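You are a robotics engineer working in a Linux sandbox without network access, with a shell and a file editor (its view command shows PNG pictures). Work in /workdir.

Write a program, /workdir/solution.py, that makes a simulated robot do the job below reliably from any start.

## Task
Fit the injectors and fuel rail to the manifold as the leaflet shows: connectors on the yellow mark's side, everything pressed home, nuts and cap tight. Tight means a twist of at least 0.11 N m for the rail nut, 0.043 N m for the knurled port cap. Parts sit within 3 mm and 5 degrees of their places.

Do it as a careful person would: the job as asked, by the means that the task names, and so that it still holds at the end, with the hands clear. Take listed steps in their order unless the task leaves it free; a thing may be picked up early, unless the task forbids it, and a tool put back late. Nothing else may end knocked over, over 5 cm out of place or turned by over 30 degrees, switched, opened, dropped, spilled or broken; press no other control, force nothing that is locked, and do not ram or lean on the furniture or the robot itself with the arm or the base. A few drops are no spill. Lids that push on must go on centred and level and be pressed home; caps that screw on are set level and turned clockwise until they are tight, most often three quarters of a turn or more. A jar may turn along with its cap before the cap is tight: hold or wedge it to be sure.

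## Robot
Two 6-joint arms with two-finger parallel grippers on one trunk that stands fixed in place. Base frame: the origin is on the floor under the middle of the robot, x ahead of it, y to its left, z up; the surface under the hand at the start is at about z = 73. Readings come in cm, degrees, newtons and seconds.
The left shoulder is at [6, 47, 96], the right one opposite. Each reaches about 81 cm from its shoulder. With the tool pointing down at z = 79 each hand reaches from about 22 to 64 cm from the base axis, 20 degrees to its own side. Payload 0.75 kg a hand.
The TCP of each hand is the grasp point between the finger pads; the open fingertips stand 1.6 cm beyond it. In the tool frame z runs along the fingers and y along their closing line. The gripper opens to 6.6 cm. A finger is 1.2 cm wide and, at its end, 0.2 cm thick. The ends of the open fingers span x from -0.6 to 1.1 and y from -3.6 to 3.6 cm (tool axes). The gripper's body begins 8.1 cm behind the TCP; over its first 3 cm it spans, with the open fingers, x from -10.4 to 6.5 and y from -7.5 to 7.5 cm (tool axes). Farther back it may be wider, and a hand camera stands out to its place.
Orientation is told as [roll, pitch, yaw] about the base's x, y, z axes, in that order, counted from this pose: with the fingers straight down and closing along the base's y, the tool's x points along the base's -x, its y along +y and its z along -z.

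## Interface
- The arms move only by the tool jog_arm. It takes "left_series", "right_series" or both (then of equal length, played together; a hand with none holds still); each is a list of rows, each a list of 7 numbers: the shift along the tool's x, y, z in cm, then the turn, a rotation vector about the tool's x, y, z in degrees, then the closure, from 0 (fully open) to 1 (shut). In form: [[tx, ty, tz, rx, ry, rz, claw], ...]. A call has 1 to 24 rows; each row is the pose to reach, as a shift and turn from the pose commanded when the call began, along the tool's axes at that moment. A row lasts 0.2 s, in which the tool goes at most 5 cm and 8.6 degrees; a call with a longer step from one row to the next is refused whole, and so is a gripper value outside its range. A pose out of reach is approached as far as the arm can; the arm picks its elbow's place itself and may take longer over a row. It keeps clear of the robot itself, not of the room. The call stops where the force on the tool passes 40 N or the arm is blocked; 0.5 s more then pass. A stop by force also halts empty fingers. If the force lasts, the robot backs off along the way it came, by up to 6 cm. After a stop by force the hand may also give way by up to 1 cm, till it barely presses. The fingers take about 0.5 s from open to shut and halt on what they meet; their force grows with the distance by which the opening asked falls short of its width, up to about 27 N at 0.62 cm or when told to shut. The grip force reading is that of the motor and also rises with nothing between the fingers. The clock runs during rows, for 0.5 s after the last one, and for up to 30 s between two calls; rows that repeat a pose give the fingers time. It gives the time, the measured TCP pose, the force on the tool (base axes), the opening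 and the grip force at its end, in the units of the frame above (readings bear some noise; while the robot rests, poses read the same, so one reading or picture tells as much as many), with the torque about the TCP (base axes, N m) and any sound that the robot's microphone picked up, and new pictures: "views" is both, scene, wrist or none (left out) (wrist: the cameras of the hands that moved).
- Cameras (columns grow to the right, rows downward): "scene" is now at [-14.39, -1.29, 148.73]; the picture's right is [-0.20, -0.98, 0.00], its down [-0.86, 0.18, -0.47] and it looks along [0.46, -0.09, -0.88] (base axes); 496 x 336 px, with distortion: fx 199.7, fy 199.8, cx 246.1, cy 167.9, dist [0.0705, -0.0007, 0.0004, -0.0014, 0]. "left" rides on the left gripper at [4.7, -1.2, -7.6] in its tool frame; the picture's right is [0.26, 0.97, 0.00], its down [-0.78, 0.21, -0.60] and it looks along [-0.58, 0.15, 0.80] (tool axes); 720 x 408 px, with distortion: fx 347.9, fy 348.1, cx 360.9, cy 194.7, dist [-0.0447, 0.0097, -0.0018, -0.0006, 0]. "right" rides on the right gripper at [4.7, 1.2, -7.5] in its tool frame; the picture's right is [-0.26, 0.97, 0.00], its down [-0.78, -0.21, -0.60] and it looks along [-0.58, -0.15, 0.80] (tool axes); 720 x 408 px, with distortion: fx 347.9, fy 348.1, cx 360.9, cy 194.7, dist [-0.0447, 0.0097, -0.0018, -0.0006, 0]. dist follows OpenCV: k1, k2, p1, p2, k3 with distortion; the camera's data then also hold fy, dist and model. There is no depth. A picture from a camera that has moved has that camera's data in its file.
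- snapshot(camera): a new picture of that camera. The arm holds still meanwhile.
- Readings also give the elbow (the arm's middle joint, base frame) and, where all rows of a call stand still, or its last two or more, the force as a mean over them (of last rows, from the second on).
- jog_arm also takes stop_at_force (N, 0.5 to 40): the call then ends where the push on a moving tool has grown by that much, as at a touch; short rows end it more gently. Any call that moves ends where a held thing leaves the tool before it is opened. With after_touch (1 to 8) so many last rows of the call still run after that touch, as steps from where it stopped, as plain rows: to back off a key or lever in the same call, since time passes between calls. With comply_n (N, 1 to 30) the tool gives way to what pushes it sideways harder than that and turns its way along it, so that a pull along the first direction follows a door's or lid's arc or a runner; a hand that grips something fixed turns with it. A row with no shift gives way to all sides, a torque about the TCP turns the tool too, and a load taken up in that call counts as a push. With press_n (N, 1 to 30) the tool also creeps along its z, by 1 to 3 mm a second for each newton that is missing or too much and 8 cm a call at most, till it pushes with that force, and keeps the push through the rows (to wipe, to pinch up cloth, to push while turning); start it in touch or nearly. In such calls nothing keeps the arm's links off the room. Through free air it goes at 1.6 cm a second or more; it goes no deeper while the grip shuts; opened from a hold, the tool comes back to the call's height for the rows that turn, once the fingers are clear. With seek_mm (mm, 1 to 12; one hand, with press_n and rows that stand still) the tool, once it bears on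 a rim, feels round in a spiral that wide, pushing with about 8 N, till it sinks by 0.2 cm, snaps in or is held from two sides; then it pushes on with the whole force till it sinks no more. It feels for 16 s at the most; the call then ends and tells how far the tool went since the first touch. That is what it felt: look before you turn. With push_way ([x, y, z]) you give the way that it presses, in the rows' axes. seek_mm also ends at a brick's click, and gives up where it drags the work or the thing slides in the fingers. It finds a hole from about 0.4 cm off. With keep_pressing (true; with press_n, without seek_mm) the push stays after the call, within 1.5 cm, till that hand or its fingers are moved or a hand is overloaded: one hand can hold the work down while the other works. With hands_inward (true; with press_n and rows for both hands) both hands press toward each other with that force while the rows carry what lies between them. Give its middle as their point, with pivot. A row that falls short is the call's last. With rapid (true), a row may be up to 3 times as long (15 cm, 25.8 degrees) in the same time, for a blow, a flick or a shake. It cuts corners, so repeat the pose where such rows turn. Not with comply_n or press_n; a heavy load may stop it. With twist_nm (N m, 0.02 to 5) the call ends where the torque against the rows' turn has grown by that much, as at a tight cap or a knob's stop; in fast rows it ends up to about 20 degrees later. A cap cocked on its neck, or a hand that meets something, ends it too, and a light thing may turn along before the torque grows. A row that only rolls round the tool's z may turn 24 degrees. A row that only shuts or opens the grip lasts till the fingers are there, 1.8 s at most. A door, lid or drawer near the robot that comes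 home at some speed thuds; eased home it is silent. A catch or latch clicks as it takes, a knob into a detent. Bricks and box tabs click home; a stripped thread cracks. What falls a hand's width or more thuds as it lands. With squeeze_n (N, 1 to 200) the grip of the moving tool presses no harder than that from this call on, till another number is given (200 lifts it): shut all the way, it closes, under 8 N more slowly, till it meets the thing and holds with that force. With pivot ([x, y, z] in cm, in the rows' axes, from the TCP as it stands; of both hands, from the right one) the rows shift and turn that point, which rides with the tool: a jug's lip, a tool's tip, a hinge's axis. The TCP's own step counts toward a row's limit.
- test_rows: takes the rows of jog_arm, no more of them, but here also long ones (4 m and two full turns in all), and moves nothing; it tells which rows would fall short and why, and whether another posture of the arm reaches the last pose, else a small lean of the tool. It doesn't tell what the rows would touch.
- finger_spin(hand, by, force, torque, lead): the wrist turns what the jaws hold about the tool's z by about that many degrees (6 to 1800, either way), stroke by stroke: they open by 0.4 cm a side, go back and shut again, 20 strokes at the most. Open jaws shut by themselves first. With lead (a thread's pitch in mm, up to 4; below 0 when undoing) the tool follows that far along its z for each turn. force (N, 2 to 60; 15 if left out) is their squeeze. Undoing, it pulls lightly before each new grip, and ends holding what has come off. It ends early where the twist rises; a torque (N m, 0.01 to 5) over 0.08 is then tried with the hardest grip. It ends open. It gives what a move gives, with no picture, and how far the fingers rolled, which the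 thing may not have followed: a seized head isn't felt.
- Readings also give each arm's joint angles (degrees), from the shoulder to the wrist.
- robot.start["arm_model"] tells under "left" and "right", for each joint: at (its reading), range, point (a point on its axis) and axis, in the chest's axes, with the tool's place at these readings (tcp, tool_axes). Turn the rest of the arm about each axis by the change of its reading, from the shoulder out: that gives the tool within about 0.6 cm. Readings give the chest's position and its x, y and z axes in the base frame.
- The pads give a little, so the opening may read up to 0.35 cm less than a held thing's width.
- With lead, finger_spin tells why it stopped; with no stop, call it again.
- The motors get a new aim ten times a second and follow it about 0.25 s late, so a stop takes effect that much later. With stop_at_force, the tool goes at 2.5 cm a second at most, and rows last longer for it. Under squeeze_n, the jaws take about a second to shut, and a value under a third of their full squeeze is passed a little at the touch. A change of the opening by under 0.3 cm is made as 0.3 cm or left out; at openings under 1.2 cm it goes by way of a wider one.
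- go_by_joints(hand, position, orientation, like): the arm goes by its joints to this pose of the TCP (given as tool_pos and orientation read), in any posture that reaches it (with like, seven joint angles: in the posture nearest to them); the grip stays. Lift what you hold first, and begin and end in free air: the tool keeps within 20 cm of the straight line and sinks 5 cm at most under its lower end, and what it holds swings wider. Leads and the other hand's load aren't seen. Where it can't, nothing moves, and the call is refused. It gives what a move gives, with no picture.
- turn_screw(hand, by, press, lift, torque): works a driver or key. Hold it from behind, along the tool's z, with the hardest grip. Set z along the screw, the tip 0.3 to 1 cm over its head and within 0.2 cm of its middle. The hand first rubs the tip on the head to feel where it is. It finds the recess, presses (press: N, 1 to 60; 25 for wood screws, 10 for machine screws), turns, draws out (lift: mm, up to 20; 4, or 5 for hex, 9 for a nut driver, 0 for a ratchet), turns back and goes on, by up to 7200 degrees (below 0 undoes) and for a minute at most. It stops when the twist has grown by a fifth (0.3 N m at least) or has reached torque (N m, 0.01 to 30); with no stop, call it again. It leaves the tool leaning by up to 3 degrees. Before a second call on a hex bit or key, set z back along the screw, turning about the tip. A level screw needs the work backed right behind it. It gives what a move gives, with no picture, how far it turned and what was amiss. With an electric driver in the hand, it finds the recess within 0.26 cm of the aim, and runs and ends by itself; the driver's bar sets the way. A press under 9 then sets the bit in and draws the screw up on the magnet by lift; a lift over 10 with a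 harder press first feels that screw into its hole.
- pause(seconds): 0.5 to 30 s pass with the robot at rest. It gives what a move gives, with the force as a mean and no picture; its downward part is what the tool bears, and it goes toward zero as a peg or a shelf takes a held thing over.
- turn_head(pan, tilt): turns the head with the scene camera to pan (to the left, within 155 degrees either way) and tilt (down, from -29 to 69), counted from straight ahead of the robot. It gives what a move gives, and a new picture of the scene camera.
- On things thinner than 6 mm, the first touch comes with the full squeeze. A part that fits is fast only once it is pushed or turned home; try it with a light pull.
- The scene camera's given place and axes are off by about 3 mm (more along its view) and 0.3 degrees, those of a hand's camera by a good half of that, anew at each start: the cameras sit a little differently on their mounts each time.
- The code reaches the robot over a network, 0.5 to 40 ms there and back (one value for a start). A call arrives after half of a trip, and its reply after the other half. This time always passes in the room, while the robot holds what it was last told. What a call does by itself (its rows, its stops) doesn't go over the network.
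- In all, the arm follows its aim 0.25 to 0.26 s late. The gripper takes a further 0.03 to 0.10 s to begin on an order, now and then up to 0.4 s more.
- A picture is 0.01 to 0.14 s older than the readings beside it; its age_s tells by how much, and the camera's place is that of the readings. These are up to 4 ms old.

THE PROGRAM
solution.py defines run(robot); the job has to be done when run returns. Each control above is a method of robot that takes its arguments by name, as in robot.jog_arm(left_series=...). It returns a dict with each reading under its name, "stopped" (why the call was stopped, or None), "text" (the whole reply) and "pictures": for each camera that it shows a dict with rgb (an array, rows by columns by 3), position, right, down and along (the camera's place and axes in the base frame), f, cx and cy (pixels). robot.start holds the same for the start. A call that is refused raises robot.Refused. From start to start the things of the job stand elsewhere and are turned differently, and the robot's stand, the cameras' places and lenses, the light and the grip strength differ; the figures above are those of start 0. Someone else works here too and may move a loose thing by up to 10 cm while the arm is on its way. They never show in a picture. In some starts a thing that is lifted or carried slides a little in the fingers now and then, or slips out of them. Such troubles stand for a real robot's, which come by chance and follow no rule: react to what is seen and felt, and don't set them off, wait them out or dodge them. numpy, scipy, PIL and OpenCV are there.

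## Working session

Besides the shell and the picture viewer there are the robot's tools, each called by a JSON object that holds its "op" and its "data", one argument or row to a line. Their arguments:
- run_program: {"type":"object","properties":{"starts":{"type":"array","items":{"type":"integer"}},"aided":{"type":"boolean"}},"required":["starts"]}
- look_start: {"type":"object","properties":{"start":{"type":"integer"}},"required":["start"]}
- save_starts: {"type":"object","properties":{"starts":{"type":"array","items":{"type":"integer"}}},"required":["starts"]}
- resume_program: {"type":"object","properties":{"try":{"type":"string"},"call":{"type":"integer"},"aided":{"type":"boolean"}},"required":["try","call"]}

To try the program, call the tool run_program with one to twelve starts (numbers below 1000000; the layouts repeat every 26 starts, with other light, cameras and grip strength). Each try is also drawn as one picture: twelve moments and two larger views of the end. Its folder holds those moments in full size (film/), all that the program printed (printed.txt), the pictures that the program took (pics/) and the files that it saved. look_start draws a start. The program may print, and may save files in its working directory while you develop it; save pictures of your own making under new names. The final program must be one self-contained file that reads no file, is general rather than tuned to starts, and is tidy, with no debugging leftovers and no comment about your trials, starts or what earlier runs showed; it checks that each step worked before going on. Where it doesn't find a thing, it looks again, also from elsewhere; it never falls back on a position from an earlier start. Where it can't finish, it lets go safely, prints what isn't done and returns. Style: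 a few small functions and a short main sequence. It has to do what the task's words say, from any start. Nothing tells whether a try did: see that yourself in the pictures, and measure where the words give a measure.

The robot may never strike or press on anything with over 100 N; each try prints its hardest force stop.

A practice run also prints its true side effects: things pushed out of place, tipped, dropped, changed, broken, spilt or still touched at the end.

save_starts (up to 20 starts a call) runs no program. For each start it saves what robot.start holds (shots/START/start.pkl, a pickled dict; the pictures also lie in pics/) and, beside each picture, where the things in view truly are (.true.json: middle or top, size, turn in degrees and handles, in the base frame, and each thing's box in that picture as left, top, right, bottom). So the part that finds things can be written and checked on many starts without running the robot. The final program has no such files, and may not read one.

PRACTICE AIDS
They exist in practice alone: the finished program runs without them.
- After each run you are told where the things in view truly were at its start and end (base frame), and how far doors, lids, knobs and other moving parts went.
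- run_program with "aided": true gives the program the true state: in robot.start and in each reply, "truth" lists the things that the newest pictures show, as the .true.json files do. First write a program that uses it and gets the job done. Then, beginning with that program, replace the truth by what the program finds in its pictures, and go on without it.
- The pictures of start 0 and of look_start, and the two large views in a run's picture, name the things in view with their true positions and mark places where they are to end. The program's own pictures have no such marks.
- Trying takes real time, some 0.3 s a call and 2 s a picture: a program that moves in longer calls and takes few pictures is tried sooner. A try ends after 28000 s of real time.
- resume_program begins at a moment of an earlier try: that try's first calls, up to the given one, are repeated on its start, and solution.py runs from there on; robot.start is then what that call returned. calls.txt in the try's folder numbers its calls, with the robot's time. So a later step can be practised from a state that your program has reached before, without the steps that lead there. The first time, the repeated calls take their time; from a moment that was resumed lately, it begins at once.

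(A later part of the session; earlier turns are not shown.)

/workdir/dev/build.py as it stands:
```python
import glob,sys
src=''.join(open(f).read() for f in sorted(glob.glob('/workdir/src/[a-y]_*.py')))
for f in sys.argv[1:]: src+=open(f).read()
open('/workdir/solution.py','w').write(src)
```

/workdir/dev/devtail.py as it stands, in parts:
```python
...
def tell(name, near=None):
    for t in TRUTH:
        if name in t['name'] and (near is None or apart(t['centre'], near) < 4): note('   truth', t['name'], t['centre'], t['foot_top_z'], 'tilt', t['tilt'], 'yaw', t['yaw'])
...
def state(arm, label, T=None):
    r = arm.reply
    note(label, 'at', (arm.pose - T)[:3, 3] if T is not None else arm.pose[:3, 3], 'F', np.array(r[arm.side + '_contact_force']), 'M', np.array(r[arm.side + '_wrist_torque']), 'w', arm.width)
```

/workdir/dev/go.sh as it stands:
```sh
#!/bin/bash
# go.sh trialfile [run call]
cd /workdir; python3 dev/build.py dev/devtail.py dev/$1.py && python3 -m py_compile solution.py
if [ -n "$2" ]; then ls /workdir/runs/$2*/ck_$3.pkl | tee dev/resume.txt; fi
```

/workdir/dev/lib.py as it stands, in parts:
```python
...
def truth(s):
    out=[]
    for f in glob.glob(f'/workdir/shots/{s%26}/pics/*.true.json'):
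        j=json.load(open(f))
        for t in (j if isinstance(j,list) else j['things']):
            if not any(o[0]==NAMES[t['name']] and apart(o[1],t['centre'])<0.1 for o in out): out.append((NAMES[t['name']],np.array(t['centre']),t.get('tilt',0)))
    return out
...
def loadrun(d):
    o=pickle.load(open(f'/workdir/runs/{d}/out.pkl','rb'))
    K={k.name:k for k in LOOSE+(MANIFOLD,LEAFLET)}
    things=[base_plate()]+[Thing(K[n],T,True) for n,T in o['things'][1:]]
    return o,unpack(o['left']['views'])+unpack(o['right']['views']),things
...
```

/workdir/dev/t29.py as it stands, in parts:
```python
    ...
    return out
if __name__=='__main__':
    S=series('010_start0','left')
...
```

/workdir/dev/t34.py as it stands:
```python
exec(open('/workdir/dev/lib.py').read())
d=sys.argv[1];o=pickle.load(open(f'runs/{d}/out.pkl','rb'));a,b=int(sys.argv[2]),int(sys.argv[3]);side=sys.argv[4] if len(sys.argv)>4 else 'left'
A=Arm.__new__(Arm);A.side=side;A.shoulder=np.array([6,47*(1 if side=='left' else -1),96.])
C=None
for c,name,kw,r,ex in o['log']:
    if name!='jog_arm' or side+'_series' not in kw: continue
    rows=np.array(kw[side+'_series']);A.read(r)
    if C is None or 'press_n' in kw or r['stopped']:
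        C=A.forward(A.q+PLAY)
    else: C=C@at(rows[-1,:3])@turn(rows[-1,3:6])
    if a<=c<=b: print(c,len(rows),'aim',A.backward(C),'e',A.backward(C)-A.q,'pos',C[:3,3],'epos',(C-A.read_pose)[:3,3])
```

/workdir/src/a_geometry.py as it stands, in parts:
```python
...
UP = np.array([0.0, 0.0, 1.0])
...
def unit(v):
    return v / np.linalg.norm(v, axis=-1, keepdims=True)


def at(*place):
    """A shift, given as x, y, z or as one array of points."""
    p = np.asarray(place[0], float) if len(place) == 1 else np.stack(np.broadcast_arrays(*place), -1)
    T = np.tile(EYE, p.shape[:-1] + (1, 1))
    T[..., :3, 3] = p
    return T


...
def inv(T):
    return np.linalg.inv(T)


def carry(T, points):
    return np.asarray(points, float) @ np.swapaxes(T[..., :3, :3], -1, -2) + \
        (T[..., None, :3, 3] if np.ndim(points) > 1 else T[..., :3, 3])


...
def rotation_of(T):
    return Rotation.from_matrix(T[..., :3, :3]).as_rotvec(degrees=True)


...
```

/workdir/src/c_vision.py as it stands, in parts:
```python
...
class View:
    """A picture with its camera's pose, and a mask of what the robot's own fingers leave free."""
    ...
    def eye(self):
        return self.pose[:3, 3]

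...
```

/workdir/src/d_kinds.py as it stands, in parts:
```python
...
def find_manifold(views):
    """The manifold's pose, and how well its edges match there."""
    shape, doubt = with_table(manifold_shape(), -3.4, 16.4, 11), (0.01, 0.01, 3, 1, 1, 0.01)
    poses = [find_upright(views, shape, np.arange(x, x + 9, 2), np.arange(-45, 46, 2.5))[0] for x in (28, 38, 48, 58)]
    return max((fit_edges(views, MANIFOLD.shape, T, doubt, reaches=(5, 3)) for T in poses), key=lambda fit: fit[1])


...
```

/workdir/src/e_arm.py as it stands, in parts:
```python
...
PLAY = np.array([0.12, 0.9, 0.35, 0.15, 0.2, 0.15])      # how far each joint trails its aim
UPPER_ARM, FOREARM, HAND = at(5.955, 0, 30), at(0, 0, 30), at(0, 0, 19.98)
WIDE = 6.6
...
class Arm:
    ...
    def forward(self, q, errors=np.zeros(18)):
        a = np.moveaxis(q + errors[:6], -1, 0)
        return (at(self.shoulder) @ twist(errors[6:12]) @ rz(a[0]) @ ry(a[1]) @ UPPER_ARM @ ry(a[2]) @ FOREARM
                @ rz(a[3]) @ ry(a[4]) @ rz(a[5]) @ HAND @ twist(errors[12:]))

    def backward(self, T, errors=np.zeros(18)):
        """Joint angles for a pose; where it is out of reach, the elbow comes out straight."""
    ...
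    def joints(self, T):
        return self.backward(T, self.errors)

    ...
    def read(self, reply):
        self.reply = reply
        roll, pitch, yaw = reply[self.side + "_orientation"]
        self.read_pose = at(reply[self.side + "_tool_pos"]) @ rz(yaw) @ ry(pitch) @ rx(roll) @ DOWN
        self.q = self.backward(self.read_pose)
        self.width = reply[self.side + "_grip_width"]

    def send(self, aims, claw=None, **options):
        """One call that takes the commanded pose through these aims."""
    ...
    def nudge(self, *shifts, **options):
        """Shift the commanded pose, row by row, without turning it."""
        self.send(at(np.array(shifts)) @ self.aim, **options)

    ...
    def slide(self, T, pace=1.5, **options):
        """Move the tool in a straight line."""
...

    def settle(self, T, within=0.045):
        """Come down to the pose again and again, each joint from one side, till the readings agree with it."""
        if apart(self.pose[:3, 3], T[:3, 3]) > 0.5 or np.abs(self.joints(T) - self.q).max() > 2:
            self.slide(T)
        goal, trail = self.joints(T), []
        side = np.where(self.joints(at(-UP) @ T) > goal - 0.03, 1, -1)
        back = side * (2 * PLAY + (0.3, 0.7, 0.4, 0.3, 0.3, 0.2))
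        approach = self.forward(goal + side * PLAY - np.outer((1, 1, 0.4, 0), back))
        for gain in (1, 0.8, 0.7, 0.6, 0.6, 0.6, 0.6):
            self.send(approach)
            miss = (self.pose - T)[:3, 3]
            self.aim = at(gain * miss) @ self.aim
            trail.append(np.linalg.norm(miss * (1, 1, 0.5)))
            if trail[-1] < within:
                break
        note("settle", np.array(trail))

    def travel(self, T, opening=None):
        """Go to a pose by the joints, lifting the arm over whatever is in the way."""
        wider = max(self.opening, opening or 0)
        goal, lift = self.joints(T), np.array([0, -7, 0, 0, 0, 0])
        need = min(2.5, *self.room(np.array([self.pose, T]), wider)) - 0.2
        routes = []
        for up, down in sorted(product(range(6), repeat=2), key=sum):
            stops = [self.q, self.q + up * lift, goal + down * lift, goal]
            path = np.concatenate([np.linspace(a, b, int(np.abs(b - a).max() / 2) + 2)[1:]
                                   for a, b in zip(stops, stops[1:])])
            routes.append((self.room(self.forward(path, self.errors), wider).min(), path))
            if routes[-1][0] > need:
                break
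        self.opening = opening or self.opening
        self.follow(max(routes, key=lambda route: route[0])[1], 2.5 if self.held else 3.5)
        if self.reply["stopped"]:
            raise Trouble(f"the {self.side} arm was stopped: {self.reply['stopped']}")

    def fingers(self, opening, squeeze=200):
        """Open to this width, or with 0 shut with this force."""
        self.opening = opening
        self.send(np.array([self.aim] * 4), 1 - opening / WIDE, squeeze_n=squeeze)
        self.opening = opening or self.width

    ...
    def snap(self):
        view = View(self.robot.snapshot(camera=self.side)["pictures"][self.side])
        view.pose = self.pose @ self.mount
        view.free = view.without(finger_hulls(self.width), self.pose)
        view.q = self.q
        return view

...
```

```bash
cd /workdir; cat > dev/t35.py <<'EOF'
exec(open('/workdir/dev/lib.py').read())
D=pickle.load(open('runs/011_start0/id.pkl','rb'))
A=Arm.__new__(Arm);A.shoulder=np.array([6,47,96.])
def jac(q):
    T=A.forward(q);Dd=A.forward(q+0.01*np.eye(6))
    return np.c_[(Dd[:,:3,3]-T[:3,3])/100/np.radians(.01),rotation_of(Dd@inv(T))/.01]
e=np.array([x[1]-x[2] for x in D]);W=np.array([np.r_[x[3],x[4]] for x in D]);J=jac(D[0][2]);print(J)
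tau=W@J.T
X=np.c_[e,np.ones(len(e))]
P=np.linalg.lstsq(X,W,rcond=None)[0];print('W per e\n',P);print((W-X@P).std(0),W.std(0))
P=np.linalg.lstsq(X,tau,rcond=None)[0];print('tau per e\n',P);print((tau-X@P).std(0),tau.std(0))
for j in (1,2):
  print('aim e F');
  for x in D:
    if x[0]==j: print((x[1]-x[2]).round(1),np.array(x[3]),np.array(x[4]))
EOF
python3 dev/t35.py | head -64; python3 dev/t34.py 015_start0 207 222 | cut -c1-150
```

```text
[[ 0.39  0.4   0.   -0.   -0.    1.  ]
 [-0.1   0.08 -0.56  0.61  0.8  -0.  ]
 [-0.25  0.19 -0.32  0.61  0.8   0.  ]
 [ 0.06  0.13 -0.06  0.71 -0.54 -0.45]
 [-0.18  0.07 -0.03  0.4   0.84 -0.38]
 [ 0.    0.    0.   -0.01 -0.41 -0.91]]
W per e
 [[-12.52   7.86  -0.03  -0.22  -0.27   0.19]
 [ -6.47   4.93   5.29   0.05   0.01  -0.04]
 [  9.58  -7.18   2.96   0.06   0.1   -0.04]
 [  0.32  -0.61   0.23  -0.08   0.15   0.07]
 [ 14.42 -10.67  -0.39  -0.09  -0.05   0.06]
 [ -1.05   0.77  -1.04  -0.2    0.03   0.14]
 [  3.27  -2.44  -1.49  -0.    -0.02   0.01]]
[3.21 2.31 0.78 0.13 0.17 0.1 ] [6.01 4.45 3.21 0.13 0.18 0.11]
tau per e
 [[-1.53  1.55  4.31  0.16  2.48 -0.06]
 [-0.57 -1.87  0.94 -0.03  1.43  0.03]
 [ 0.8  -3.06 -4.6  -0.51 -2.24 -0.01]
 [-0.05 -0.13 -0.2  -0.24 -0.04 -0.13]
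 [ 1.38 -2.17 -5.63 -0.54 -3.51 -0.03]
 [ 0.04  0.65  0.64 -0.12  0.17 -0.14]
 [ 0.3   0.29 -0.84 -0.02 -0.76  0.  ]]
[0.4  0.62 1.2  0.14 0.6  0.05] [0.61 1.37 1.84 0.18 1.28 0.06]
aim e F
[ 0.1 -0.5 -0.1 -0.  -0.1  0. ] [ 9.2 -7.3 -3.3] [ 0.12  0.25 -0.1 ]
[ 0.  -0.2 -0.1  0.1  0.  -0.2] [ 2.5 -1.6 -2.6] [ 0.08 -0.06 -0.06]
[ 0.1  0.  -0.   0.1 -0.1  0.1] [-3.6  2.3 -1.3] [-0.2  -0.18  0.15]
[ 0.1  0.3 -0.1  0.1 -0.1  0.1] [-2.1  1.9  0.1] [ 0.01  0.13 -0.05]
[ 0.   0.5 -0.1  0.2  0.  -0.2] [-2.3  1.2  3.2] [ 0.2   0.15 -0.15]
[ 0.   0.8 -0.1  0.2 -0.2 -0.3] [-9.8  7.7  2.4] [-0.21 -0.14  0.16]
[ 0.   0.9 -0.2  0.2 -0.1 -0.3] [-6.7  4.8  3.8] [ 0.12  0.26 -0.09]
[ 0.   0.9 -0.2  0.2  0.2 -0.3] [-4.2  3.3  3.2] [ 0.04  0.13 -0.06]
[ 0.1  0.6  0.1  0.1 -0.3  0. ] [-11.3   8.4   1.3] [-0.19 -0.17  0.14]
[ 0.   0.3  0.2  0.2 -0.5 -0.3] [-3.9  2.5 -0.1] [ 0.12 -0.04 -0.04]
[0.  0.1 0.  0.  0.  0. ] [ 7.1 -4.9 -0.9] [ 0.05  0.3  -0.06]
[ 0.  -0.2  0.2 -0.1 -0.1  0.2] [ 1.5 -1.7 -2.2] [-0.17 -0.17  0.15]
[ 0.  -0.4  0.1  0.1 -0.   0.1] [ 9.5 -7.4 -3.3] [ 0.18  0.14 -0.15]
[ 0.  -0.6  0.   0.1 -0.   0.1] [ 3.5 -3.7 -4.3] [-0.09 -0.27  0.06]
[ 0.  -0.9  0.1  0.1 -0.1  0. ] [ 8.2 -6.5 -6. ] [-0.13  0.05  0.06]
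[ 0.  -1.1  0.2 -0.  -0.3  0.1] [ 6.9 -5.4 -7.4] [-0.18 -0.18  0.16]
[ 0.  -1.   0.1  0.  -0.2 -0.1] [ 9.8 -7.9 -5.7] [ 0.12  0.07 -0.05]
[ 0.  -1.   0.1  0.  -0.2 -0. ] [ 6.3 -6.2 -6.9] [-0.11 -0.26  0.13]
[ 0.  -1.1  0.2 -0.1 -0.5  0.1] [11.6 -8.4 -5.9] [ 0.05  0.22 -0.08]
[ 0.  -1.   0.1 -0.1 -0.   0.3] [10.5 -7.1 -6.7] [-0.08 -0.06  0.05]
[ 0.  -1.   0.2  0.2 -0.1  0. ] [12.5 -9.1 -6.3] [-0.08 -0.14  0.07]
[ 0.  -1.1  0.2 -0.  -0.2  0.2] [10.3 -6.4 -7.2] [-0.21 -0.16  0.11]
[ 0.  -1.   0.2 -0.  -0.3 -0.1] [10.7 -9.4 -5.2] [ 0.21  0.15 -0.14]
[ 0.  -1.1  0.2  0.  -0.3 -0.2] [ 9.2 -6.3 -6.3] [ 0.03 -0.18  0.04]
[ 0.  -1.3  0.4 -0.2 -0.7  0.3] [ 4.9 -3.4 -7.3] [-0.04  0.05  0.  ]
[ 0.  -0.9  0.3  0.1 -0.1 -0. ] [ 5.8 -4.9 -4.9] [-0.02 -0.17  0.07]
[ 0.  -0.7  0.4  0.  -0.3  0.2] [10.3 -6.9 -2.9] [ 0.24  0.18 -0.15]
[ 0.  -0.4  0.2 -0.1 -0.1  0.3] [ 1.9  0.  -3.8] [-0.19 -0.2   0.15]
[ 0.  -0.2  0.2 -0.1 -0.1  0.3] [ 6.1 -4.7 -0.9] [ 0.13  0.28 -0.12]
[ 0.1  0.1  0.2 -0.2 -0.3  0.3] [-5.6  4.3 -1.7] [-0.07 -0.25  0.1 ]
[ 0.1  0.3  0.3 -0.1 -0.3  0.1] [ 2.6 -3.3  1.2] [ 0.24  0.16 -0.15]
[ 0.   0.6  0.1  0.1 -0.1 -0.2] [-8.   4.8  1. ] [-0.18 -0.16  0.13]
[ 0.   0.8  0.1 -0.  -0.2 -0.1] [ 0.6 -0.8  4.2] [ 0.14  0.22 -0.11]
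[ 0.   0.9 -0.   0.   0.2 -0.3] [-3.5  3.1  3.5] [ 0.05 -0.17 -0.02]
aim e F
[ 0.   0.7  0.1  0.1 -0.2  0.2] [-6.9  4.2  2. ] [-0.17 -0.05  0.08]
[ 0.   0.7  0.2  0.1 -0.1  0.1] [ 2.6 -0.7  3.5] [ 0.08  0.24 -0.07]
[0.  0.7 0.2 0.1 0.  0.1] [ 2.7 -2.2  4.3] [ 0.17  0.24 -0.15]
[ 0.   0.7  0.3  0.1 -0.   0. ] [-0.7  0.1  3.1] [ 0.02 -0.11  0.05]
207 4 aim [ -37.17   46.68   77.69  -27.97   46.56 -110.61] e [ 0.08  2.61  0.74  0.18 -0.11 -0.01] pos [45.54  8.48 76.98] epos [-0.89  0.83 -2.92]
209 2 aim [ -37.17   47.01   77.71  -28.13   46.25 -110.38] e [ 0.08  2.79  0.69 -0.03 -0.21  0.27] pos [45.53  8.49 76.68] epos [-0.9   0.8  -3.04]
211 2 aim [ -37.16   47.34   77.73  -28.29   45.95 -110.15] e [ 0.08  3.08  0.73 -0.18 -0.52  0.49] pos [45.52  8.5  76.38] epos [-0.92  0.81 -3.32]
213 2 aim [ -37.16   47.67   77.74  -28.45   45.64 -109.92] e [-0.01  3.2   0.87 -0.21 -0.9   0.43] pos [45.52  8.51 76.08] epos [-0.95  0.78 -3.48]
215 2 aim [ -37.16   48.01   77.75  -28.61   45.34 -109.69] e [-0.06  3.48  0.75 -0.03 -1.    0.31] pos [45.51  8.52 75.78] epos [-0.96  0.8  -3.71]
217 2 aim [ -37.16   48.35   77.75  -28.77   45.04 -109.46] e [-0.1   3.69  0.86 -0.01 -1.32  0.47] pos [45.5   8.53 75.48] epos [-1.    0.83 -3.96]
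219 2 aim [ -37.16   48.69   77.75  -28.94   44.75 -109.22] e [-0.1   3.99  0.84 -0.02 -1.53  0.57] pos [45.49  8.54 75.18] epos [-1.01  0.87 -4.23]
221 2 aim [ -37.15   49.03   77.74  -29.1    44.46 -108.99] e [-0.16  4.26  0.86 -0.01 -1.51  0.69] pos [45.48  8.54 74.88] epos [-1.15  0.89 -4.51]
```

```bash
cd /workdir; cat > dev/x2.py <<'EOF'


def trial(b, target=None, P=None):
    arm = b.arms[0]; data = []
    for k in range(6):
        arm.read(arm.robot.pause(seconds=0.5)); state(arm, 'pause')
    for k in range(6):
        arm.send(arm.aim[None]); state(arm, 'still')
    arm.slide(at(0, 0, 2.5) @ P); arm.fingers(0.01)
    P = at(0, -8, -0.55) @ P
    arm.slide(at(0, 0, 3) @ P); arm.settle(at(0, 0, 0.5) @ P); arm.snap()
    rng = np.random.default_rng(0)
    arm.nudge(-0.5 * UP, -1.0 * UP); q0 = arm.q.copy(); state(arm, 'touch', P); arm.snap()
    T = arm.forward(q0); D = arm.forward(q0 + 0.01 * np.eye(6))
    J = (D[:, :3, 3] - T[:3, 3]) / 100 / np.radians(.01)
    K = np.array([6, 8.6, 8, 1.2, 1.6, 1])
    for k in range(40):
        F = np.r_[rng.uniform(-5, 5, 2), -rng.uniform(8, 20)] * (1, 1, 1) if k > 7 else np.array([0, 0, -3. * k])
        aim = q0 + J @ F / K + (0, 0.9, 0.2, 0, 0, 0) + (k > 7) * rng.uniform(-1, 1, 6) * (0, 0, 0, 0.5, 0.5, 1)
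        arm.send(np.array([arm.forward(aim)] * 4))
        r = arm.reply
        data.append((F, aim, arm.q.copy(), np.r_[r['left_contact_force'], r['left_wrist_torque']], r['stopped']))
        if k < 8: state(arm, F, P)
    arm.slide(at(0, 0, 3) @ P)
    pickle.dump(data, open('id.pkl', 'wb'))
EOF
dev/go.sh x2 015 208; grep -n "" runs/015_start0/calls.txt | sed -n '1,3p;60,66p'; wc -l runs/015_start0/calls.txt
```

```text
/workdir/runs/015_start0/ck_208.pkl
1:1 3.1 s jog_arm
2:2 6.9 s jog_arm
3:3 8.1 s turn_head
60:60 148.3 s snapshot
61:61 153.2 s jog_arm
62:62 157.3 s jog_arm
63:63 161.4 s jog_arm
64:64 161.5 s snapshot
65:65 167.3 s jog_arm
66:66 172.1 s jog_arm
229 runs/015_start0/calls.txt
```

{"op": "resume_program", "data": {
  "try": "015_start0",
  "call": 208
}}

```text
start 0: the program ran to its end; ended at 458 s after 63 calls; force stops 0; side effects: none; picture: runs/017_start0/film.png
truly, at the start (base frame, cm): orange injector seal middle [60.0, 28.0, 73.5], turned 131.0 degrees; orange injector seal middle [43.3, 33.1, 73.5], turned -151.0 degrees; orange injector seal middle [33.9, 38.0, 73.5], turned 87.0 degrees; orange injector seal middle [36.5, 25.8, 73.5], turned 62.0 degrees; rail spacer middle [39.1, 0.3, 74.2], turned 111.0 degrees; rail spacer middle [54.2, -47.1, 74.2], turned -170.0 degrees; red fuel rail middle [31.6, -6.9, 75.3], turned -91.0 degrees; tested injector middle [55.3, 13.2, 74.1], turned 17.0 degrees; tested injector middle [33.8, 16.5, 73.9], turned 26.0 degrees; tested injector middle [67.5, 31.4, 73.9], turned 122.0 degrees; tested injector middle [62.7, 41.2, 73.9], turned -62.0 degrees; rail nut middle [60.4, -26.1, 73.5], turned -149.0 degrees; rail nut middle [49.3, -28.5, 73.5], turned 35.0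 degrees; pressure regulator middle [48.0, 16.7, 75.0], turned 168.0 degrees; knurled port cap middle [39.8, -15.3, 73.8], turned 169.0 degrees; drilled board middle [53.0, 27.5, 74.2], turned -90.0 degrees
truly, at the end (base frame, cm): orange injector seal middle [46.5, 7.0, 77.6], turned -56.0 degrees; rail spacer middle [39.1, 0.3, 74.2], turned 111.0 degrees; rail spacer middle [54.2, -47.1, 74.2], turned -170.0 degrees; red fuel rail middle [31.6, -6.9, 75.3], turned -91.0 degrees; tested injector middle [55.3, 13.2, 74.1], turned 17.0 degrees; tested injector middle [33.8, 16.5, 73.9], turned 26.0 degrees; pressure regulator middle [48.0, 16.7, 75.0], turned 168.0 degrees; leaflet middle [75.9, -5.9, 86.3], turned -100.0 degrees; drilled board middle [53.0, 27.5, 74.2], turned -90.0 degrees
```

```bash
cd /workdir; cat runs/017_start0/notes.txt | cut -c1-150; cat > dev/t36.py <<'EOF'
exec(open('/workdir/dev/lib.py').read())
D=pickle.load(open('runs/017_start0/id.pkl','rb'))
A=Arm.__new__(Arm);A.shoulder=np.array([6,47,96.])
def jac(q):
    T=A.forward(q);Dd=A.forward(q+0.01*np.eye(6))
    return np.c_[(Dd[:,:3,3]-T[:3,3])/100/np.radians(.01),rotation_of(Dd@inv(T))/.01]
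e=np.array([x[1]-x[2] for x in D]);W=np.array([x[3] for x in D]);J=jac(D[0][2]);F=np.array([x[0] for x in D])
tau=-W@J.T
X=np.c_[e,np.ones(len(e))]
P=np.linalg.lstsq(X,tau,rcond=None)[0];print('tau per e\n',P);print((tau-X@P).std(0),tau.std(0))
for j in range(6): p=np.polyfit(e[:,j],tau[:,j],1);print(j,p,np.std(tau[:,j]-np.polyval(p,e[:,j])))
for k in range(8,24): print(F[k],-W[k],e[k],(A.forward(D[k][2])-A.forward(D[0][2]))[:3,3])
EOF
python3 dev/t36.py
```

```text
[209] pause at [46.74  8.02 79.89] F [-6.7  4.3  3. ] M [-0.02  0.11 -0.03] w 1.05
[210] pause at [46.74  8.02 79.89] F [-5.3  5.1  2.6] M [-0.04  0.11 -0.05] w 1.05
[211] pause at [46.74  8.02 79.89] F [-6.3  4.   4.1] M [-0.02  0.12  0.02] w 1.05
[212] pause at [46.74  8.02 79.89] F [-6.6  4.2  3.7] M [-0.04  0.12 -0.04] w 1.05
[213] pause at [46.74  8.02 79.89] F [-6.1  3.9  3.5] M [-0.01  0.12 -0.02] w 1.05
[214] pause at [46.74  8.02 79.89] F [-6.1  4.2  3.9] M [-0.05  0.13 -0.04] w 1.05
[215] still at [46.74  8.02 79.89] F [-5.8  4.   3.2] M [0.02 0.12 0.01] w 1.05
[216] still at [46.74  8.02 79.89] F [-5.4  4.6  4.6] M [-0.04  0.11 -0.02] w 1.05
[217] still at [46.74  8.02 79.89] F [-5.7  4.5  3.8] M [ 0.    0.14 -0.04] w 1.05
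[218] still at [46.74  8.02 79.89] F [-6.2  4.6  3.3] M [-0.01  0.12  0.  ] w 1.05
[219] still at [46.74  8.02 79.89] F [-6.6  5.5  3.3] M [-0.01  0.15 -0.01] w 1.05
[220] still at [46.74  8.02 79.89] F [-5.7  4.4  3.6] M [ 0.    0.14 -0.03] w 1.05
[227] settle [0.38 0.1  0.04]
[229] touch at [ 0.08 -0.05  0.54] F [-17.9  18.2  16.2] M [-0.05 -1.27  0.6 ] w 0.0
[231] [ 0.  0. -0.] at [ 0.11 -0.08  0.54] F [ 3.8 -3.5  7.9] M [ 0.18 -0.69  0.32] w 0.0
[232] [ 0.  0. -3.] at [ 0.16 -0.09  0.54] F [0.7 0.2 9. ] M [ 0.02 -0.69  0.34] w 0.0
[233] [ 0.  0. -6.] at [ 0.17 -0.07  0.53] F [-1.5  0.1  8.8] M [ 0.04 -0.8   0.39] w 0.0
[234] [ 0.  0. -9.] at [ 0.12 -0.    0.49] F [-8.   7.6 10.2] M [ 0.19 -0.37  0.07] w 0.0
[235] [  0.   0. -12.] at [ 0.15 -0.01  0.47] F [ 6.4 -5.2 12.8] M [ 0.46 -0.54  0.04] w 0.0
[236] [  0.   0. -15.] at [ 0.17 -0.    0.46] F [  9.9 -10.2  13.6] M [ 0.76 -0.41 -0.1 ] w 0.0
[237] [  0.   0. -18.] at [0.16 0.02 0.46] F [ 1.6 -2.  14.5] M [ 0.55 -0.32 -0.01] w 0.0
[238] [  0.   0. -21.] at [0.19 0.05 0.42] F [ 9. -8. 17.] M [ 0.68 -0.28 -0.05] w 0.0
[271] cpu 0.54
tau per e
 [[ 1.17 -0.13 -0.82 -0.03 -0.56 -0.06]
 [-0.51  4.79  2.72  0.22  0.62  0.02]
 [-0.14  1.49  1.44 -0.08  0.57 -0.13]
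 [-0.43  1.42  2.05  0.39  1.16  0.22]
 [-0.35  0.02  2.34  0.04  1.87 -0.09]
 [-0.5   1.06  1.37  0.13  0.98  0.13]
 [ 0.79 -1.04 -3.1  -0.4  -2.01 -0.05]]
[0.51 1.26 1.71 0.12 1.06 0.05] [0.72 2.34 2.53 0.19 1.45 0.12]
0 [ 1.32 -0.35] 0.6179158671729659
1 [ 4.66 -2.1 ] 1.4860822929510036
2 [2.2  5.46] 2.4538004762226033
3 [ 0.45 -0.01] 0.1518111399163703
4 [ 1.79 -1.71] 1.2569290386902325
5 [ 0.15 -0.04] 0.07382886251559033
[ -4.16   3.33 -17.45] [ -2.7    2.   -15.1   -0.7    0.64   0.13] [-0.04  2.64  0.18  0.29  1.98 -1.65] [ 0.05  0.14 -0.11]
[ 2.96 -2.69 -8.62] [ 11.5  -11.4  -11.5   -0.19   0.44  -0.05] [ 0.15  1.75 -0.43 -0.09  0.8  -0.94] [ 0.08  0.11 -0.12]
[ -3.     4.42 -12.38] [ -6.3    6.   -11.6   -0.62   0.39   0.21] [ 0.09  2.22  0.07  0.35  2.31 -1.94] [ 0.03  0.18 -0.12]
[ -0.75   1.2  -19.94] [ -8.6    7.3  -15.4   -0.83   0.29   0.23] [ 0.08  2.8   0.04  0.45  1.84 -1.46] [ 0.02  0.22 -0.13]
[ -0.85   2.34 -16.53] [  1.3   -1.4  -14.4   -0.64   0.22   0.33] [ 0.16  2.49  0.19  0.56  1.78 -2.96] [-0.01  0.27 -0.13]
[  3.64   4.81 -19.49] [  6.3   -5.5  -17.3   -0.61   0.46   0.17] [ 0.75  2.62  0.35  0.34  1.11 -2.41] [ 0.1   0.36 -0.2 ]
[  3.02   4.24 -11.19] [  9.9   -8.   -11.5   -0.33   0.89   0.05] [ 0.56  2.06 -0.14  0.06  1.29 -1.57] [ 0.03  0.24 -0.14]
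[-4.72  2.19 -8.19] [-7.3   6.7  -9.4  -0.74  0.05  0.46] [-0.22  1.89  0.05 -0.25  1.67 -2.17] [-0.07  0.15 -0.05]
[ -1.56  -0.7  -19.59] [ -5.     3.   -18.9   -0.51   0.98  -0.11] [-0.02  2.56  0.46  0.16  1.24 -1.55] [ 0.06  0.16 -0.13]
[ -2.12   0.86 -14.65] [  4.7   -4.8  -14.2   -0.54   0.65   0.03] [-0.06  2.27  0.27  0.08  1.56 -0.95] [-0.02  0.17 -0.08]
[  4.59  -1.31 -14.63] [  0.7   -0.8  -15.1   -0.41   1.    -0.12] [ 0.33  2.15 -0.05  0.44  1.16 -2.03] [ 0.03  0.12 -0.09]
[  3.23  -0.85 -17.96] [ -1.9    1.1  -17.8   -0.29   0.98  -0.42] [ 0.28  2.45  0.03  0.71  0.99 -0.57] [ 0.05  0.12 -0.11]
[  4.44  -3.73 -18.38] [ -9.     8.4  -14.4   -0.68   0.53  -0.04] [ 0.2   2.63 -0.55  0.35  2.03 -1.02] [ 0.08  0.14 -0.13]
[ -1.91  -2.3  -18.36] [ -6.1    4.5  -16.    -0.67   0.31   0.16] [-0.22  2.71 -0.24  0.53  1.88 -2.26] [ 0.05  0.16 -0.12]
[  3.8    3.12 -16.01] [ -0.1    2.5  -14.9   -0.44   0.76  -0.08] [ 0.65  2.47 -0.24  0.68  1.51 -2.22] [ 0.13  0.2  -0.17]
[  1.7    2.15 -10.  ] [  5.8   -4.7  -10.9   -0.29   0.78  -0.06] [ 0.46  2.12 -0.6  -0.23  1.64 -1.28] [ 0.13  0.19 -0.17]
```

```bash
cd /workdir; cat > dev/show.py <<'EOF'
exec(open('/workdir/dev/lib.py').read())
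def kept(d):
    out=[]
    for k in pickle.load(open(f'/workdir/runs/{d}/out.pkl','rb'))['views']:
        v=View.__new__(View);v.__dict__.update(k);v.rgb=cv2.imdecode(k['rgb'],1);v.free=cv2.imdecode(k['free'],0);out.append(v)
    return out
if __name__=='__main__':
    import os
    d=[x for x in os.listdir('runs') if x.startswith(sys.argv[1])][0]
    V=kept(d);print([v.call for v in V])
    want=[int(a) for a in sys.argv[2:] if a.isdigit()];full='full' in sys.argv
    ims=[]
    for v in V:
        if v.call in want or not want:
            cx=400 if v.side=='left' else 320
            im=(v.rgb if full else cv2.resize(v.rgb[20:240,cx-120:cx+120],None,fx=1.5,fy=1.5,interpolation=cv2.INTER_CUBIC)).copy()
            cv2.putText(im,str(v.call),(2,14),0,0.5,(255,255,0),1,cv2.LINE_AA);ims.append(im)
    n=2 if full else 4
    ims+=[0*ims[0]]*(-len(ims)%n if len(ims)>n else 0)
    cv2.imwrite('v/o.jpg',np.vstack([np.hstack(ims[i:i+n]) for i in range(0,len(ims),n)])[...,::-1],[1,88])
EOF
python3 dev/show.py 017 full
```

```text
[228, 230]
```

View /workdir/v/o.jpg

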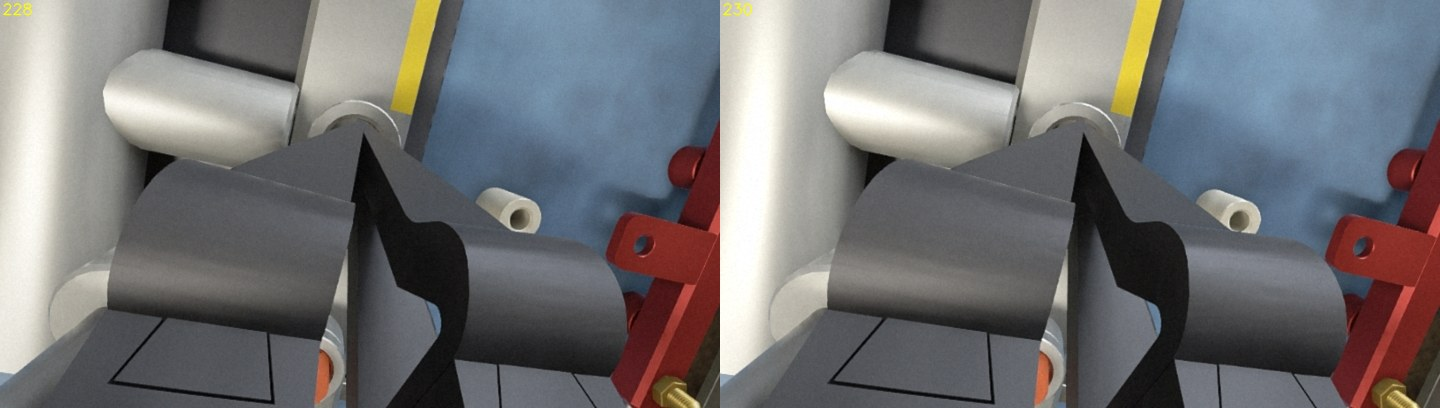

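```bash
cd /workdir; python3 - <<'EOF'
s=open('src/e_arm.py').read()
s=s.replace("UPPER_ARM, FOREARM","STIFFNESS = np.array([1.3, 5.5, 4.5, 0.6, 1.6, 0.3])     # N m for each degree\nUPPER_ARM, FOREARM",1)
s=s.replace("for gain in (1, 0.8, 0.7, 0.6, 0.6, 0.6, 0.6):","for gain in (0.9, 0.5, 0.4, 0.3, 0.3):").replace("within=0.045","within=0.07")
s=s.replace('''    def travel(''','''    def strain(self, force, point):
        """How far the joints' aims must lead for the hand to push with this force at a point."""
        moved = carry(self.forward(self.q + 0.01 * np.eye(6), self.errors) @ inv(self.pose), point) - point
        return np.degrees(moved) @ force / STIFFNESS

    def travel(''')
open('src/e_arm.py','w').write(s)
EOF
cat > dev/x2.py <<'EOF'


def trial(b, target=None, P=None):
    arm = b.arms[0]; place = target[:3, 3] + UP
    arm.settle(at(0, 0, 0.8) @ P)
    arm.nudge(-0.3 * UP); state(arm, 'touch', P)
    base = arm.backward(arm.aim); q0 = arm.q
    def push(f, dz):
        aim = base + arm.joints(at(0, 0, -dz) @ P) - arm.joints(P) + arm.strain(-f * UP, place)
        arm.send(np.array([arm.forward(aim)] * 3)); state(arm, f'push {f}', P); arm.snap(); tell('seal', place)
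    for f in (3, 6, 9, 12, 15, 20, 25, 15, 5, 0):
        push(f, 0.3)
    arm.slide(at(0, 0, 1.5) @ P); arm.snap(); tell('seal', place)
    x = unit(P[:3, 0] * (1, 1, 0))
    for d in (0.45, -0.45):
        P2 = at(d * x) @ P
        arm.settle(at(0, 0, 0.6) @ P2); arm.nudge(-0.3 * UP); base = arm.backward(arm.aim)
        for f in (6, 12, 18, 9, 0):
            push(f, 0.2)
        arm.slide(at(0, 0, 1.5) @ P); arm.snap(); tell('seal', place)
EOF
dev/go.sh x2 015 208
```

```text
/workdir/runs/015_start0/ck_208.pkl
```

{"op": "resume_program", "data": {
  "try": "015_start0",
  "call": 208,
  "aided": true
}}

```text
start 0: the program ran to its end; ended at 425 s after 61 calls; force stops 0; side effects: none; picture: runs/018_start0/film.png
truly, at the start (base frame, cm): orange injector seal middle [60.0, 28.0, 73.5], turned 131.0 degrees; orange injector seal middle [43.3, 33.1, 73.5], turned -151.0 degrees; orange injector seal middle [33.9, 38.0, 73.5], turned 87.0 degrees; orange injector seal middle [36.5, 25.8, 73.5], turned 62.0 degrees; rail spacer middle [39.1, 0.3, 74.2], turned 111.0 degrees; rail spacer middle [54.2, -47.1, 74.2], turned -170.0 degrees; red fuel rail middle [31.6, -6.9, 75.3], turned -91.0 degrees; tested injector middle [55.3, 13.2, 74.1], turned 17.0 degrees; tested injector middle [33.8, 16.5, 73.9], turned 26.0 degrees; tested injector middle [67.5, 31.4, 73.9], turned 122.0 degrees; tested injector middle [62.7, 41.2, 73.9], turned -62.0 degrees; rail nut middle [60.4, -26.1, 73.5], turned -149.0 degrees; rail nut middle [49.3, -28.5, 73.5], turned 35.0 degrees; pressure regulator middle [48.0, 16.7, 75.0], turned 168.0 degrees; knurled port cap middle [39.8, -15.3, 73.8], turned 169.0 degrees; drilled board middle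 [53.0, 27.5, 74.2], turned -90.0 degrees
truly, at the end (base frame, cm): orange injector seal middle [46.5, 7.0, 77.3], turned -57.0 degrees; rail spacer middle [39.1, 0.3, 74.2], turned 111.0 degrees; rail spacer middle [54.2, -47.1, 74.2], turned -170.0 degrees; red fuel rail middle [31.6, -6.9, 75.3], turned -91.0 degrees; tested injector middle [55.3, 13.2, 74.1], turned 17.0 degrees; tested injector middle [33.8, 16.5, 73.9], turned 26.0 degrees; tested injector middle [67.5, 31.4, 73.9], turned 122.0 degrees; tested injector middle [62.7, 41.2, 73.9], turned -62.0 degrees; pressure regulator middle [48.0, 16.7, 75.0], turned 168.0 degrees; drilled board middle [53.0, 27.5, 74.2], turned -90.0 degrees; leaflet middle [75.9, -5.9, 86.3], turned -100.0 degrees
```

```bash
cd /workdir; cat runs/018_start0/notes.txt | cut -c1-150
```

```text
[212] settle [0.07 0.12 0.16 0.03]
[213] touch at [-0.03  0.03  0.53] F [0.6 0.8 5.1] M [ 0.15  0.2  -0.15] w 1.05
[214] push 3 at [-0.02  0.07  0.29] F [-6.8  4.1  9.2] M [ 0.1   0.19 -0.16] w 1.09
[215]    truth orange injector seal [46.5, 7.0, 77.4] [76.7, 78.2] tilt 9 yaw -56.0
[216] push 6 at [-0.01  0.06  0.25] F [-2.9  2.6 12.1] M [ 0.06  0.26 -0.1 ] w 1.09
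[217]    truth orange injector seal [46.5, 7.0, 77.4] [76.7, 78.2] tilt 9 yaw -56.0
[218] push 9 at [0.02 0.05 0.21] F [-5.9  4.5 15.3] M [ 0.   -0.06 -0.02] w 1.09
[219]    truth orange injector seal [46.5, 7.0, 77.4] [76.7, 78.2] tilt 9 yaw -56.0
[220] push 12 at [0.01 0.03 0.19] F [-3.8  1.7 18.5] M [-0.05  0.32 -0.03] w 1.09
[221]    truth orange injector seal [46.5, 7.0, 77.4] [76.7, 78.1] tilt 8 yaw -57.0
[222] push 15 at [ 0.   -0.01  0.13] F [-1.8  1.  19. ] M [ 0.01  0.26 -0.09] w 1.09
[223]    truth orange injector seal [46.5, 7.0, 77.4] [76.7, 78.0] tilt 5 yaw -57.0
[224] push 20 at [-0.03 -0.09 -0.01] F [-4.1  1.8 19.6] M [-0.34 -0.04  0.13] w 1.09
[225]    truth orange injector seal [46.5, 7.0, 77.2] [76.7, 77.8] tilt 0 yaw -57.0
[226] push 25 at [-0.04 -0.09 -0.03] F [ 5.9 -5.7 23.5] M [-0.22  0.31  0.02] w 1.09
[227]    truth orange injector seal [46.5, 7.0, 77.2] [76.7, 77.8] tilt 0 yaw -57.0
[228] push 15 at [-0.04 -0.09  0.01] F [-4.9  1.4 14.8] M [-0.3  -0.16  0.21] w 1.09
[229]    truth orange injector seal [46.5, 7.0, 77.2] [76.7, 77.8] tilt 0 yaw -57.0
[230] push 5 at [-0.02 -0.1   0.09] F [-2.1  1.  10. ] M [-0.02 -0.25 -0.02] w 1.09
[231]    truth orange injector seal [46.5, 7.0, 77.3] [76.7, 77.8] tilt 0 yaw -57.0
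[232] push 0 at [-0.01 -0.1   0.11] F [-0.1 -0.2  7.6] M [ 0.08 -0.03 -0.12] w 1.09
[233]    truth orange injector seal [46.5, 7.0, 77.3] [76.7, 77.8] tilt 0 yaw -57.0
[235]    truth orange injector seal [46.5, 7.0, 77.3] [76.8, 77.9] tilt 0 yaw -57.0
[241] settle [0.07 0.1  0.1  0.14 0.06]
[243] push 6 at [ 0.05 -0.4   0.14] F [ 2.7 -1.9 11.6] M [ 0.12  0.17 -0.18] w 1.07
[244]    truth orange injector seal [46.5, 7.0, 77.3] [76.7, 77.9] tilt 0 yaw -57.0
[245] push 12 at [ 0.04 -0.34  0.06] F [ 2.9 -2.9 16. ] M [ 0.06  0.15 -0.14] w 1.07
[246]    truth orange injector seal [46.5, 7.0, 77.3] [76.7, 77.8] tilt 0 yaw -57.0
[247] push 18 at [ 0.02 -0.34  0.04] F [-0.1 -0.7 19.1] M [-0.26 -0.06  0.17] w 1.05
[248]    truth orange injector seal [46.5, 7.0, 77.2] [76.7, 77.8] tilt 0 yaw -57.0
[249] push 9 at [ 0.02 -0.35  0.03] F [ 1.4 -0.5 13.3] M [ 0.08  0.14 -0.12] w 1.07
[250]    truth orange injector seal [46.5, 7.0, 77.3] [76.7, 77.8] tilt 1 yaw -57.0
[251] push 0 at [ 0.03 -0.34  0.11] F [-6.5  4.9  7.7] M [-0.09 -0.23 -0.03] w 1.07
[252]    truth orange injector seal [46.5, 7.0, 77.3] [76.7, 77.8] tilt 1 yaw -57.0
[254]    truth orange injector seal [46.5, 7.0, 77.3] [76.8, 77.9] tilt 0 yaw -57.0
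[256] settle [0.07]
[258] push 6 at [0.01 0.59 0.18] F [ 3.4 -1.7 10. ] M [ 0.08  0.24 -0.16] w 1.07
[259]    truth orange injector seal [46.5, 7.0, 77.3] [76.7, 77.9] tilt 1 yaw -57.0
[260] push 12 at [-0.    0.61  0.1 ] F [ 3.1 -2.7 12.9] M [-0.09  0.19 -0.02] w 1.07
[261]    truth orange injector seal [46.5, 7.0, 77.3] [76.7, 77.9] tilt 2 yaw -57.0
[262] push 18 at [-0.02  0.6   0.04] F [ 8.  -6.9 18.2] M [-0.14  0.29  0.04] w 1.05
[263]    truth orange injector seal [46.5, 7.0, 77.3] [76.7, 77.9] tilt 3 yaw -57.0
[264] push 9 at [-0.02  0.59  0.08] F [ 4.8 -2.7 14.1] M [ 0.05  0.18 -0.2 ] w 1.05
[265]    truth orange injector seal [46.5, 7.0, 77.3] [76.7, 77.9] tilt 3 yaw -57.0
[266] push 0 at [-0.01  0.58  0.18] F [ 3.  -2.5  6.6] M [ 0.11  0.   -0.06] w 1.05
[267]    truth orange injector seal [46.5, 7.0, 77.3] [76.8, 77.9] tilt 0 yaw -57.0
[269]    truth orange injector seal [46.5, 7.0, 77.3] [76.8, 77.9] tilt 0 yaw -57.0
[269] cpu 0.97
```

```bash
cd /workdir; python3 v/lay.py | cut -c1-210 | head -40; cat v/lay.py | head -30
```

```text
== 0 [31.04, 16.88, 106.26] [34.14, -8.82, 103.38] [-11.5, 61.9] (336, 496, 3) 199.7 (408, 720, 3) 347.9
   orange injector seal [(60.0, 28.0, 73.5, 131.0, 0), (43.3, 33.1, 73.5, -151.0, 0), (33.9, 38.0, 73.5, 87.0, 0), (36.5, 25.8, 73.5, 62.0, 0)]
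   rail spacer [(39.1, 0.3, 74.2, 111.0, 0), (54.2, -47.1, 74.2, -170.0, 0)]
   red fuel rail [(31.6, -6.9, 75.3, -91.0, 0)]
   tested injector [(55.3, 13.2, 74.1, 17.0, 98), (33.8, 16.5, 73.9, 26.0, 90), (67.5, 31.4, 73.9, 122.0, 90), (62.7, 41.2, 73.9, -62.0, 90)]
   rail nut [(60.4, -26.1, 73.5, -149.0, 0), (49.3, -28.5, 73.5, 35.0, 0)]
   pressure regulator [(48.0, 16.7, 75.0, 168.0, 107)]
   knurled port cap [(39.8, -15.3, 73.8, 169.0, 0)]
   drilled board [(53.0, 27.5, 74.2, -90.0, 0)]
== 1 [35.59, 21.81, 104.95] [35.01, -3.92, 102.17] [3.6, 53.8] (336, 496, 3) 222.7 (408, 720, 3) 347.9
   orange injector seal [(37.0, 18.9, 73.5, -4.0, 0), (62.6, 33.9, 73.5, 52.0, 0), (43.2, 47.0, 73.5, 120.0, 0)]
   rail spacer [(50.8, -35.3, 74.2, -143.0, 0), (31.6, -24.3, 74.2, 178.0, 0)]
   red fuel rail [(35.0, -1.1, 75.3, 92.0, 0)]
   tested injector [(39.2, 35.0, 73.9, -4.0, 90), (62.7, 8.9, 73.9, 54.0, 90), (68.9, 29.7, 73.9, -175.0, 90), (62.7, 20.3, 73.9, 89.0, 90)]
   rail nut [(45.5, -24.8, 73.5, 132.0, 0), (47.7, -30.7, 73.5, 147.0, 0)]
   pressure regulator [(45.2, 45.5, 75.1, 127.0, 90)]
   knurled port cap [(45.9, -18.5, 73.8, 14.0, 0)]
   drilled board [(53.0, 32.5, 74.2, -90.0, 0)]
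== 2 [32.82, 12.97, 100.05] [32.98, -12.45, 103.85] [3.5, 53.3] (336, 496, 3) 230.4 (408, 720, 3) 347.9
   orange injector seal [(31.0, 11.5, 73.5, -48.0, 0), (62.4, 20.4, 73.5, -122.0, 0), (72.8, 34.6, 73.5, -98.0, 0), (43.1, 20.9, 73.5, 72.0, 0)]
   rail spacer [(66.7, -27.3, 74.2, 27.0, 0), (45.1, -35.8, 74.2, -26.0, 0)]
   red fuel rail [(38.4, -13.0, 75.3, -68.0, 0)]
   tested injector [(36.2, 18.1, 73.9, -110.0, 90), (43.4, 28.6, 73.9, 34.0, 90), (62.1, 12.7, 73.9, 85.0, 90), (40.5, 42.7, 73.9, -175.0, 90)]
   rail nut [(61.3, -29.3, 73.5, 34.0, 0), (33.4, -38.8, 73.5, 131.0, 0)]
   pressure regulator [(62.1, -5.2, 75.1, -178.0, 90)]
   knurled port cap [(38.5, -36.1, 73.8, 151.0, 0)]
   drilled board [(53.0, 27.5, 74.2, -90.0, 0)]
== 3 [33.65, 10.67, 100.02] [28.89, -20.4, 111.13] [1.9, 49.1] (336, 496, 3) 211.3 (408, 720, 3) 347.9
   orange injector seal [(31.4, 4.4, 73.5, -171.0, 0), (34.4, -4.7, 73.5, -1.0, 0), (28.8, 28.5, 73.5, -100.0, 0), (28.2, 12.1, 73.5, 79.0, 0)]
   rail spacer [(33.8, -47.4, 74.2, -21.0, 0), (51.0, -40.5, 74.2, -138.0, 0)]
   red fuel rail [(26.7, -15.4, 75.3, -95.0, 0)]
   tested injector [(42.1, 24.1, 73.9, 134.0, 90), (64.5, 33.3, 73.9, -85.0, 90), (55.7, -13.2, 73.9, -7.0, 92), (53.4, 38.7, 73.9, -54.0, 90)]
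   rail nut [(37.8, -37.7, 73.5, 157.0, 0), (34.7, -12.4, 73.5, 120.0, 0)]
   pressure regulator [(56.5, -24.5, 75.1, 79.0, 90)]
   knurled port cap [(27.7, -44.8, 73.8, -61.0, 0)]
   drilled board [(48.0, 17.5, 74.2, -90.0, 0)]
== 4 [42.25, 37.08, 105.16] [35.08, -3.22, 99.93] [10.2, 54.0] (336, 496, 3) 224.4 (408, 720, 3) 347.9
   orange injector seal [(28.3, 37.3, 73.5, -31.0, 0), (56.1, 33.5, 73.5, -63.0, 0), (36.9, 37.3, 73.5, 31.0, 0)]
   rail spacer [(23.8, -17.1, 74.2, -42.0, 0), (28.4, -35.4, 74.2, 46.0, 0)]
   red fuel rail [(30.4, 5.1, 75.3, 75.0, 0)]
import json,pickle,numpy as np,cv2
ims=[]
for s in range(26):
    T={}
    th=[]
    for c in ['scene','left','right']:
        for t in json.load(open(f'shots/{s}/pics/000_{c}.true.json'))['things']:
            k=(t['name'],tuple(t['centre']))
            if k not in T: T[k]=t
    d=pickle.load(open(f'shots/{s}/start.pkl','rb'))
    print('==',s,d['left_tool_pos'],d['right_tool_pos'],d['head pan, tilt'], d['pictures']['scene']['rgb'].shape, d['pictures']['scene']['f'],d['pictures']['left']['rgb'].shape,d['pictures']['left']['f'])
    by={}
    for t in T.values(): by.setdefault(t['name'],[]).append(t)
    for n,l in by.items():
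        print('  ',n,[(*t['centre'],t['yaw'],t['tilt']) for t in l])Exception ignored on flushing sys.stdout:
BrokenPipeError: [Errno 32] Broken pipe
```

```bash
cd /workdir; python3 - <<'EOF'
exec(open('/workdir/dev/lib.py').read())
out=[]
for s in range(26):
    d=pickle.load(open(f'shots/{s}/start.pkl','rb'))
    T,m=find_manifold([View(d['pictures']['scene'])])
    r=[t for t in truth(s) if t[0]=='rail']
    out.append(f"{s}:({T[0,3]:.0f},{T[1,3]:.0f}){'?' if m<0.56 else ''} rail{tuple(int(x) for x in r[0][1][:2]) if r else ''}")
print('; '.join(out))
EOF
```

```text
0:(47,-5) rail(31, -6); 1:(46,-0) rail(35, -1); 2:(47,-5) rail(38, -13); 3:(42,-15) rail(26, -15); 4:(42,-4) rail(30, 5); 5:(57,0) rail(43, -17); 6:(42,-10) rail(34, -9); 7:(41,-10) rail(30, -23); 8:(42,-25) rail(27, -8); 9:(57,-10) rail(42, -10); 10:(47,-6) rail(39, -2); 11:(42,-15) rail(29, -14); 12:(42,-25) rail(29, -33); 13:(42,-25) rail(29, -24); 14:(42,6) rail(30, -11); 15:(56,-0) rail(43, -3); 16:(42,-5) rail(29, -4); 17:(36,-0) rail(23, -3); 18:(48,-0) rail(34, -12); 19:(47,-10) rail(33, -14); 20:(42,-15) rail(26, -21); 21:(47,-9) rail(35, 3); 22:(42,-5) rail(29, -4); 23:(47,1) rail(40, 3); 24:(40,-25) rail(38, -24); 25:(52,-10) rail(44, -33)
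```

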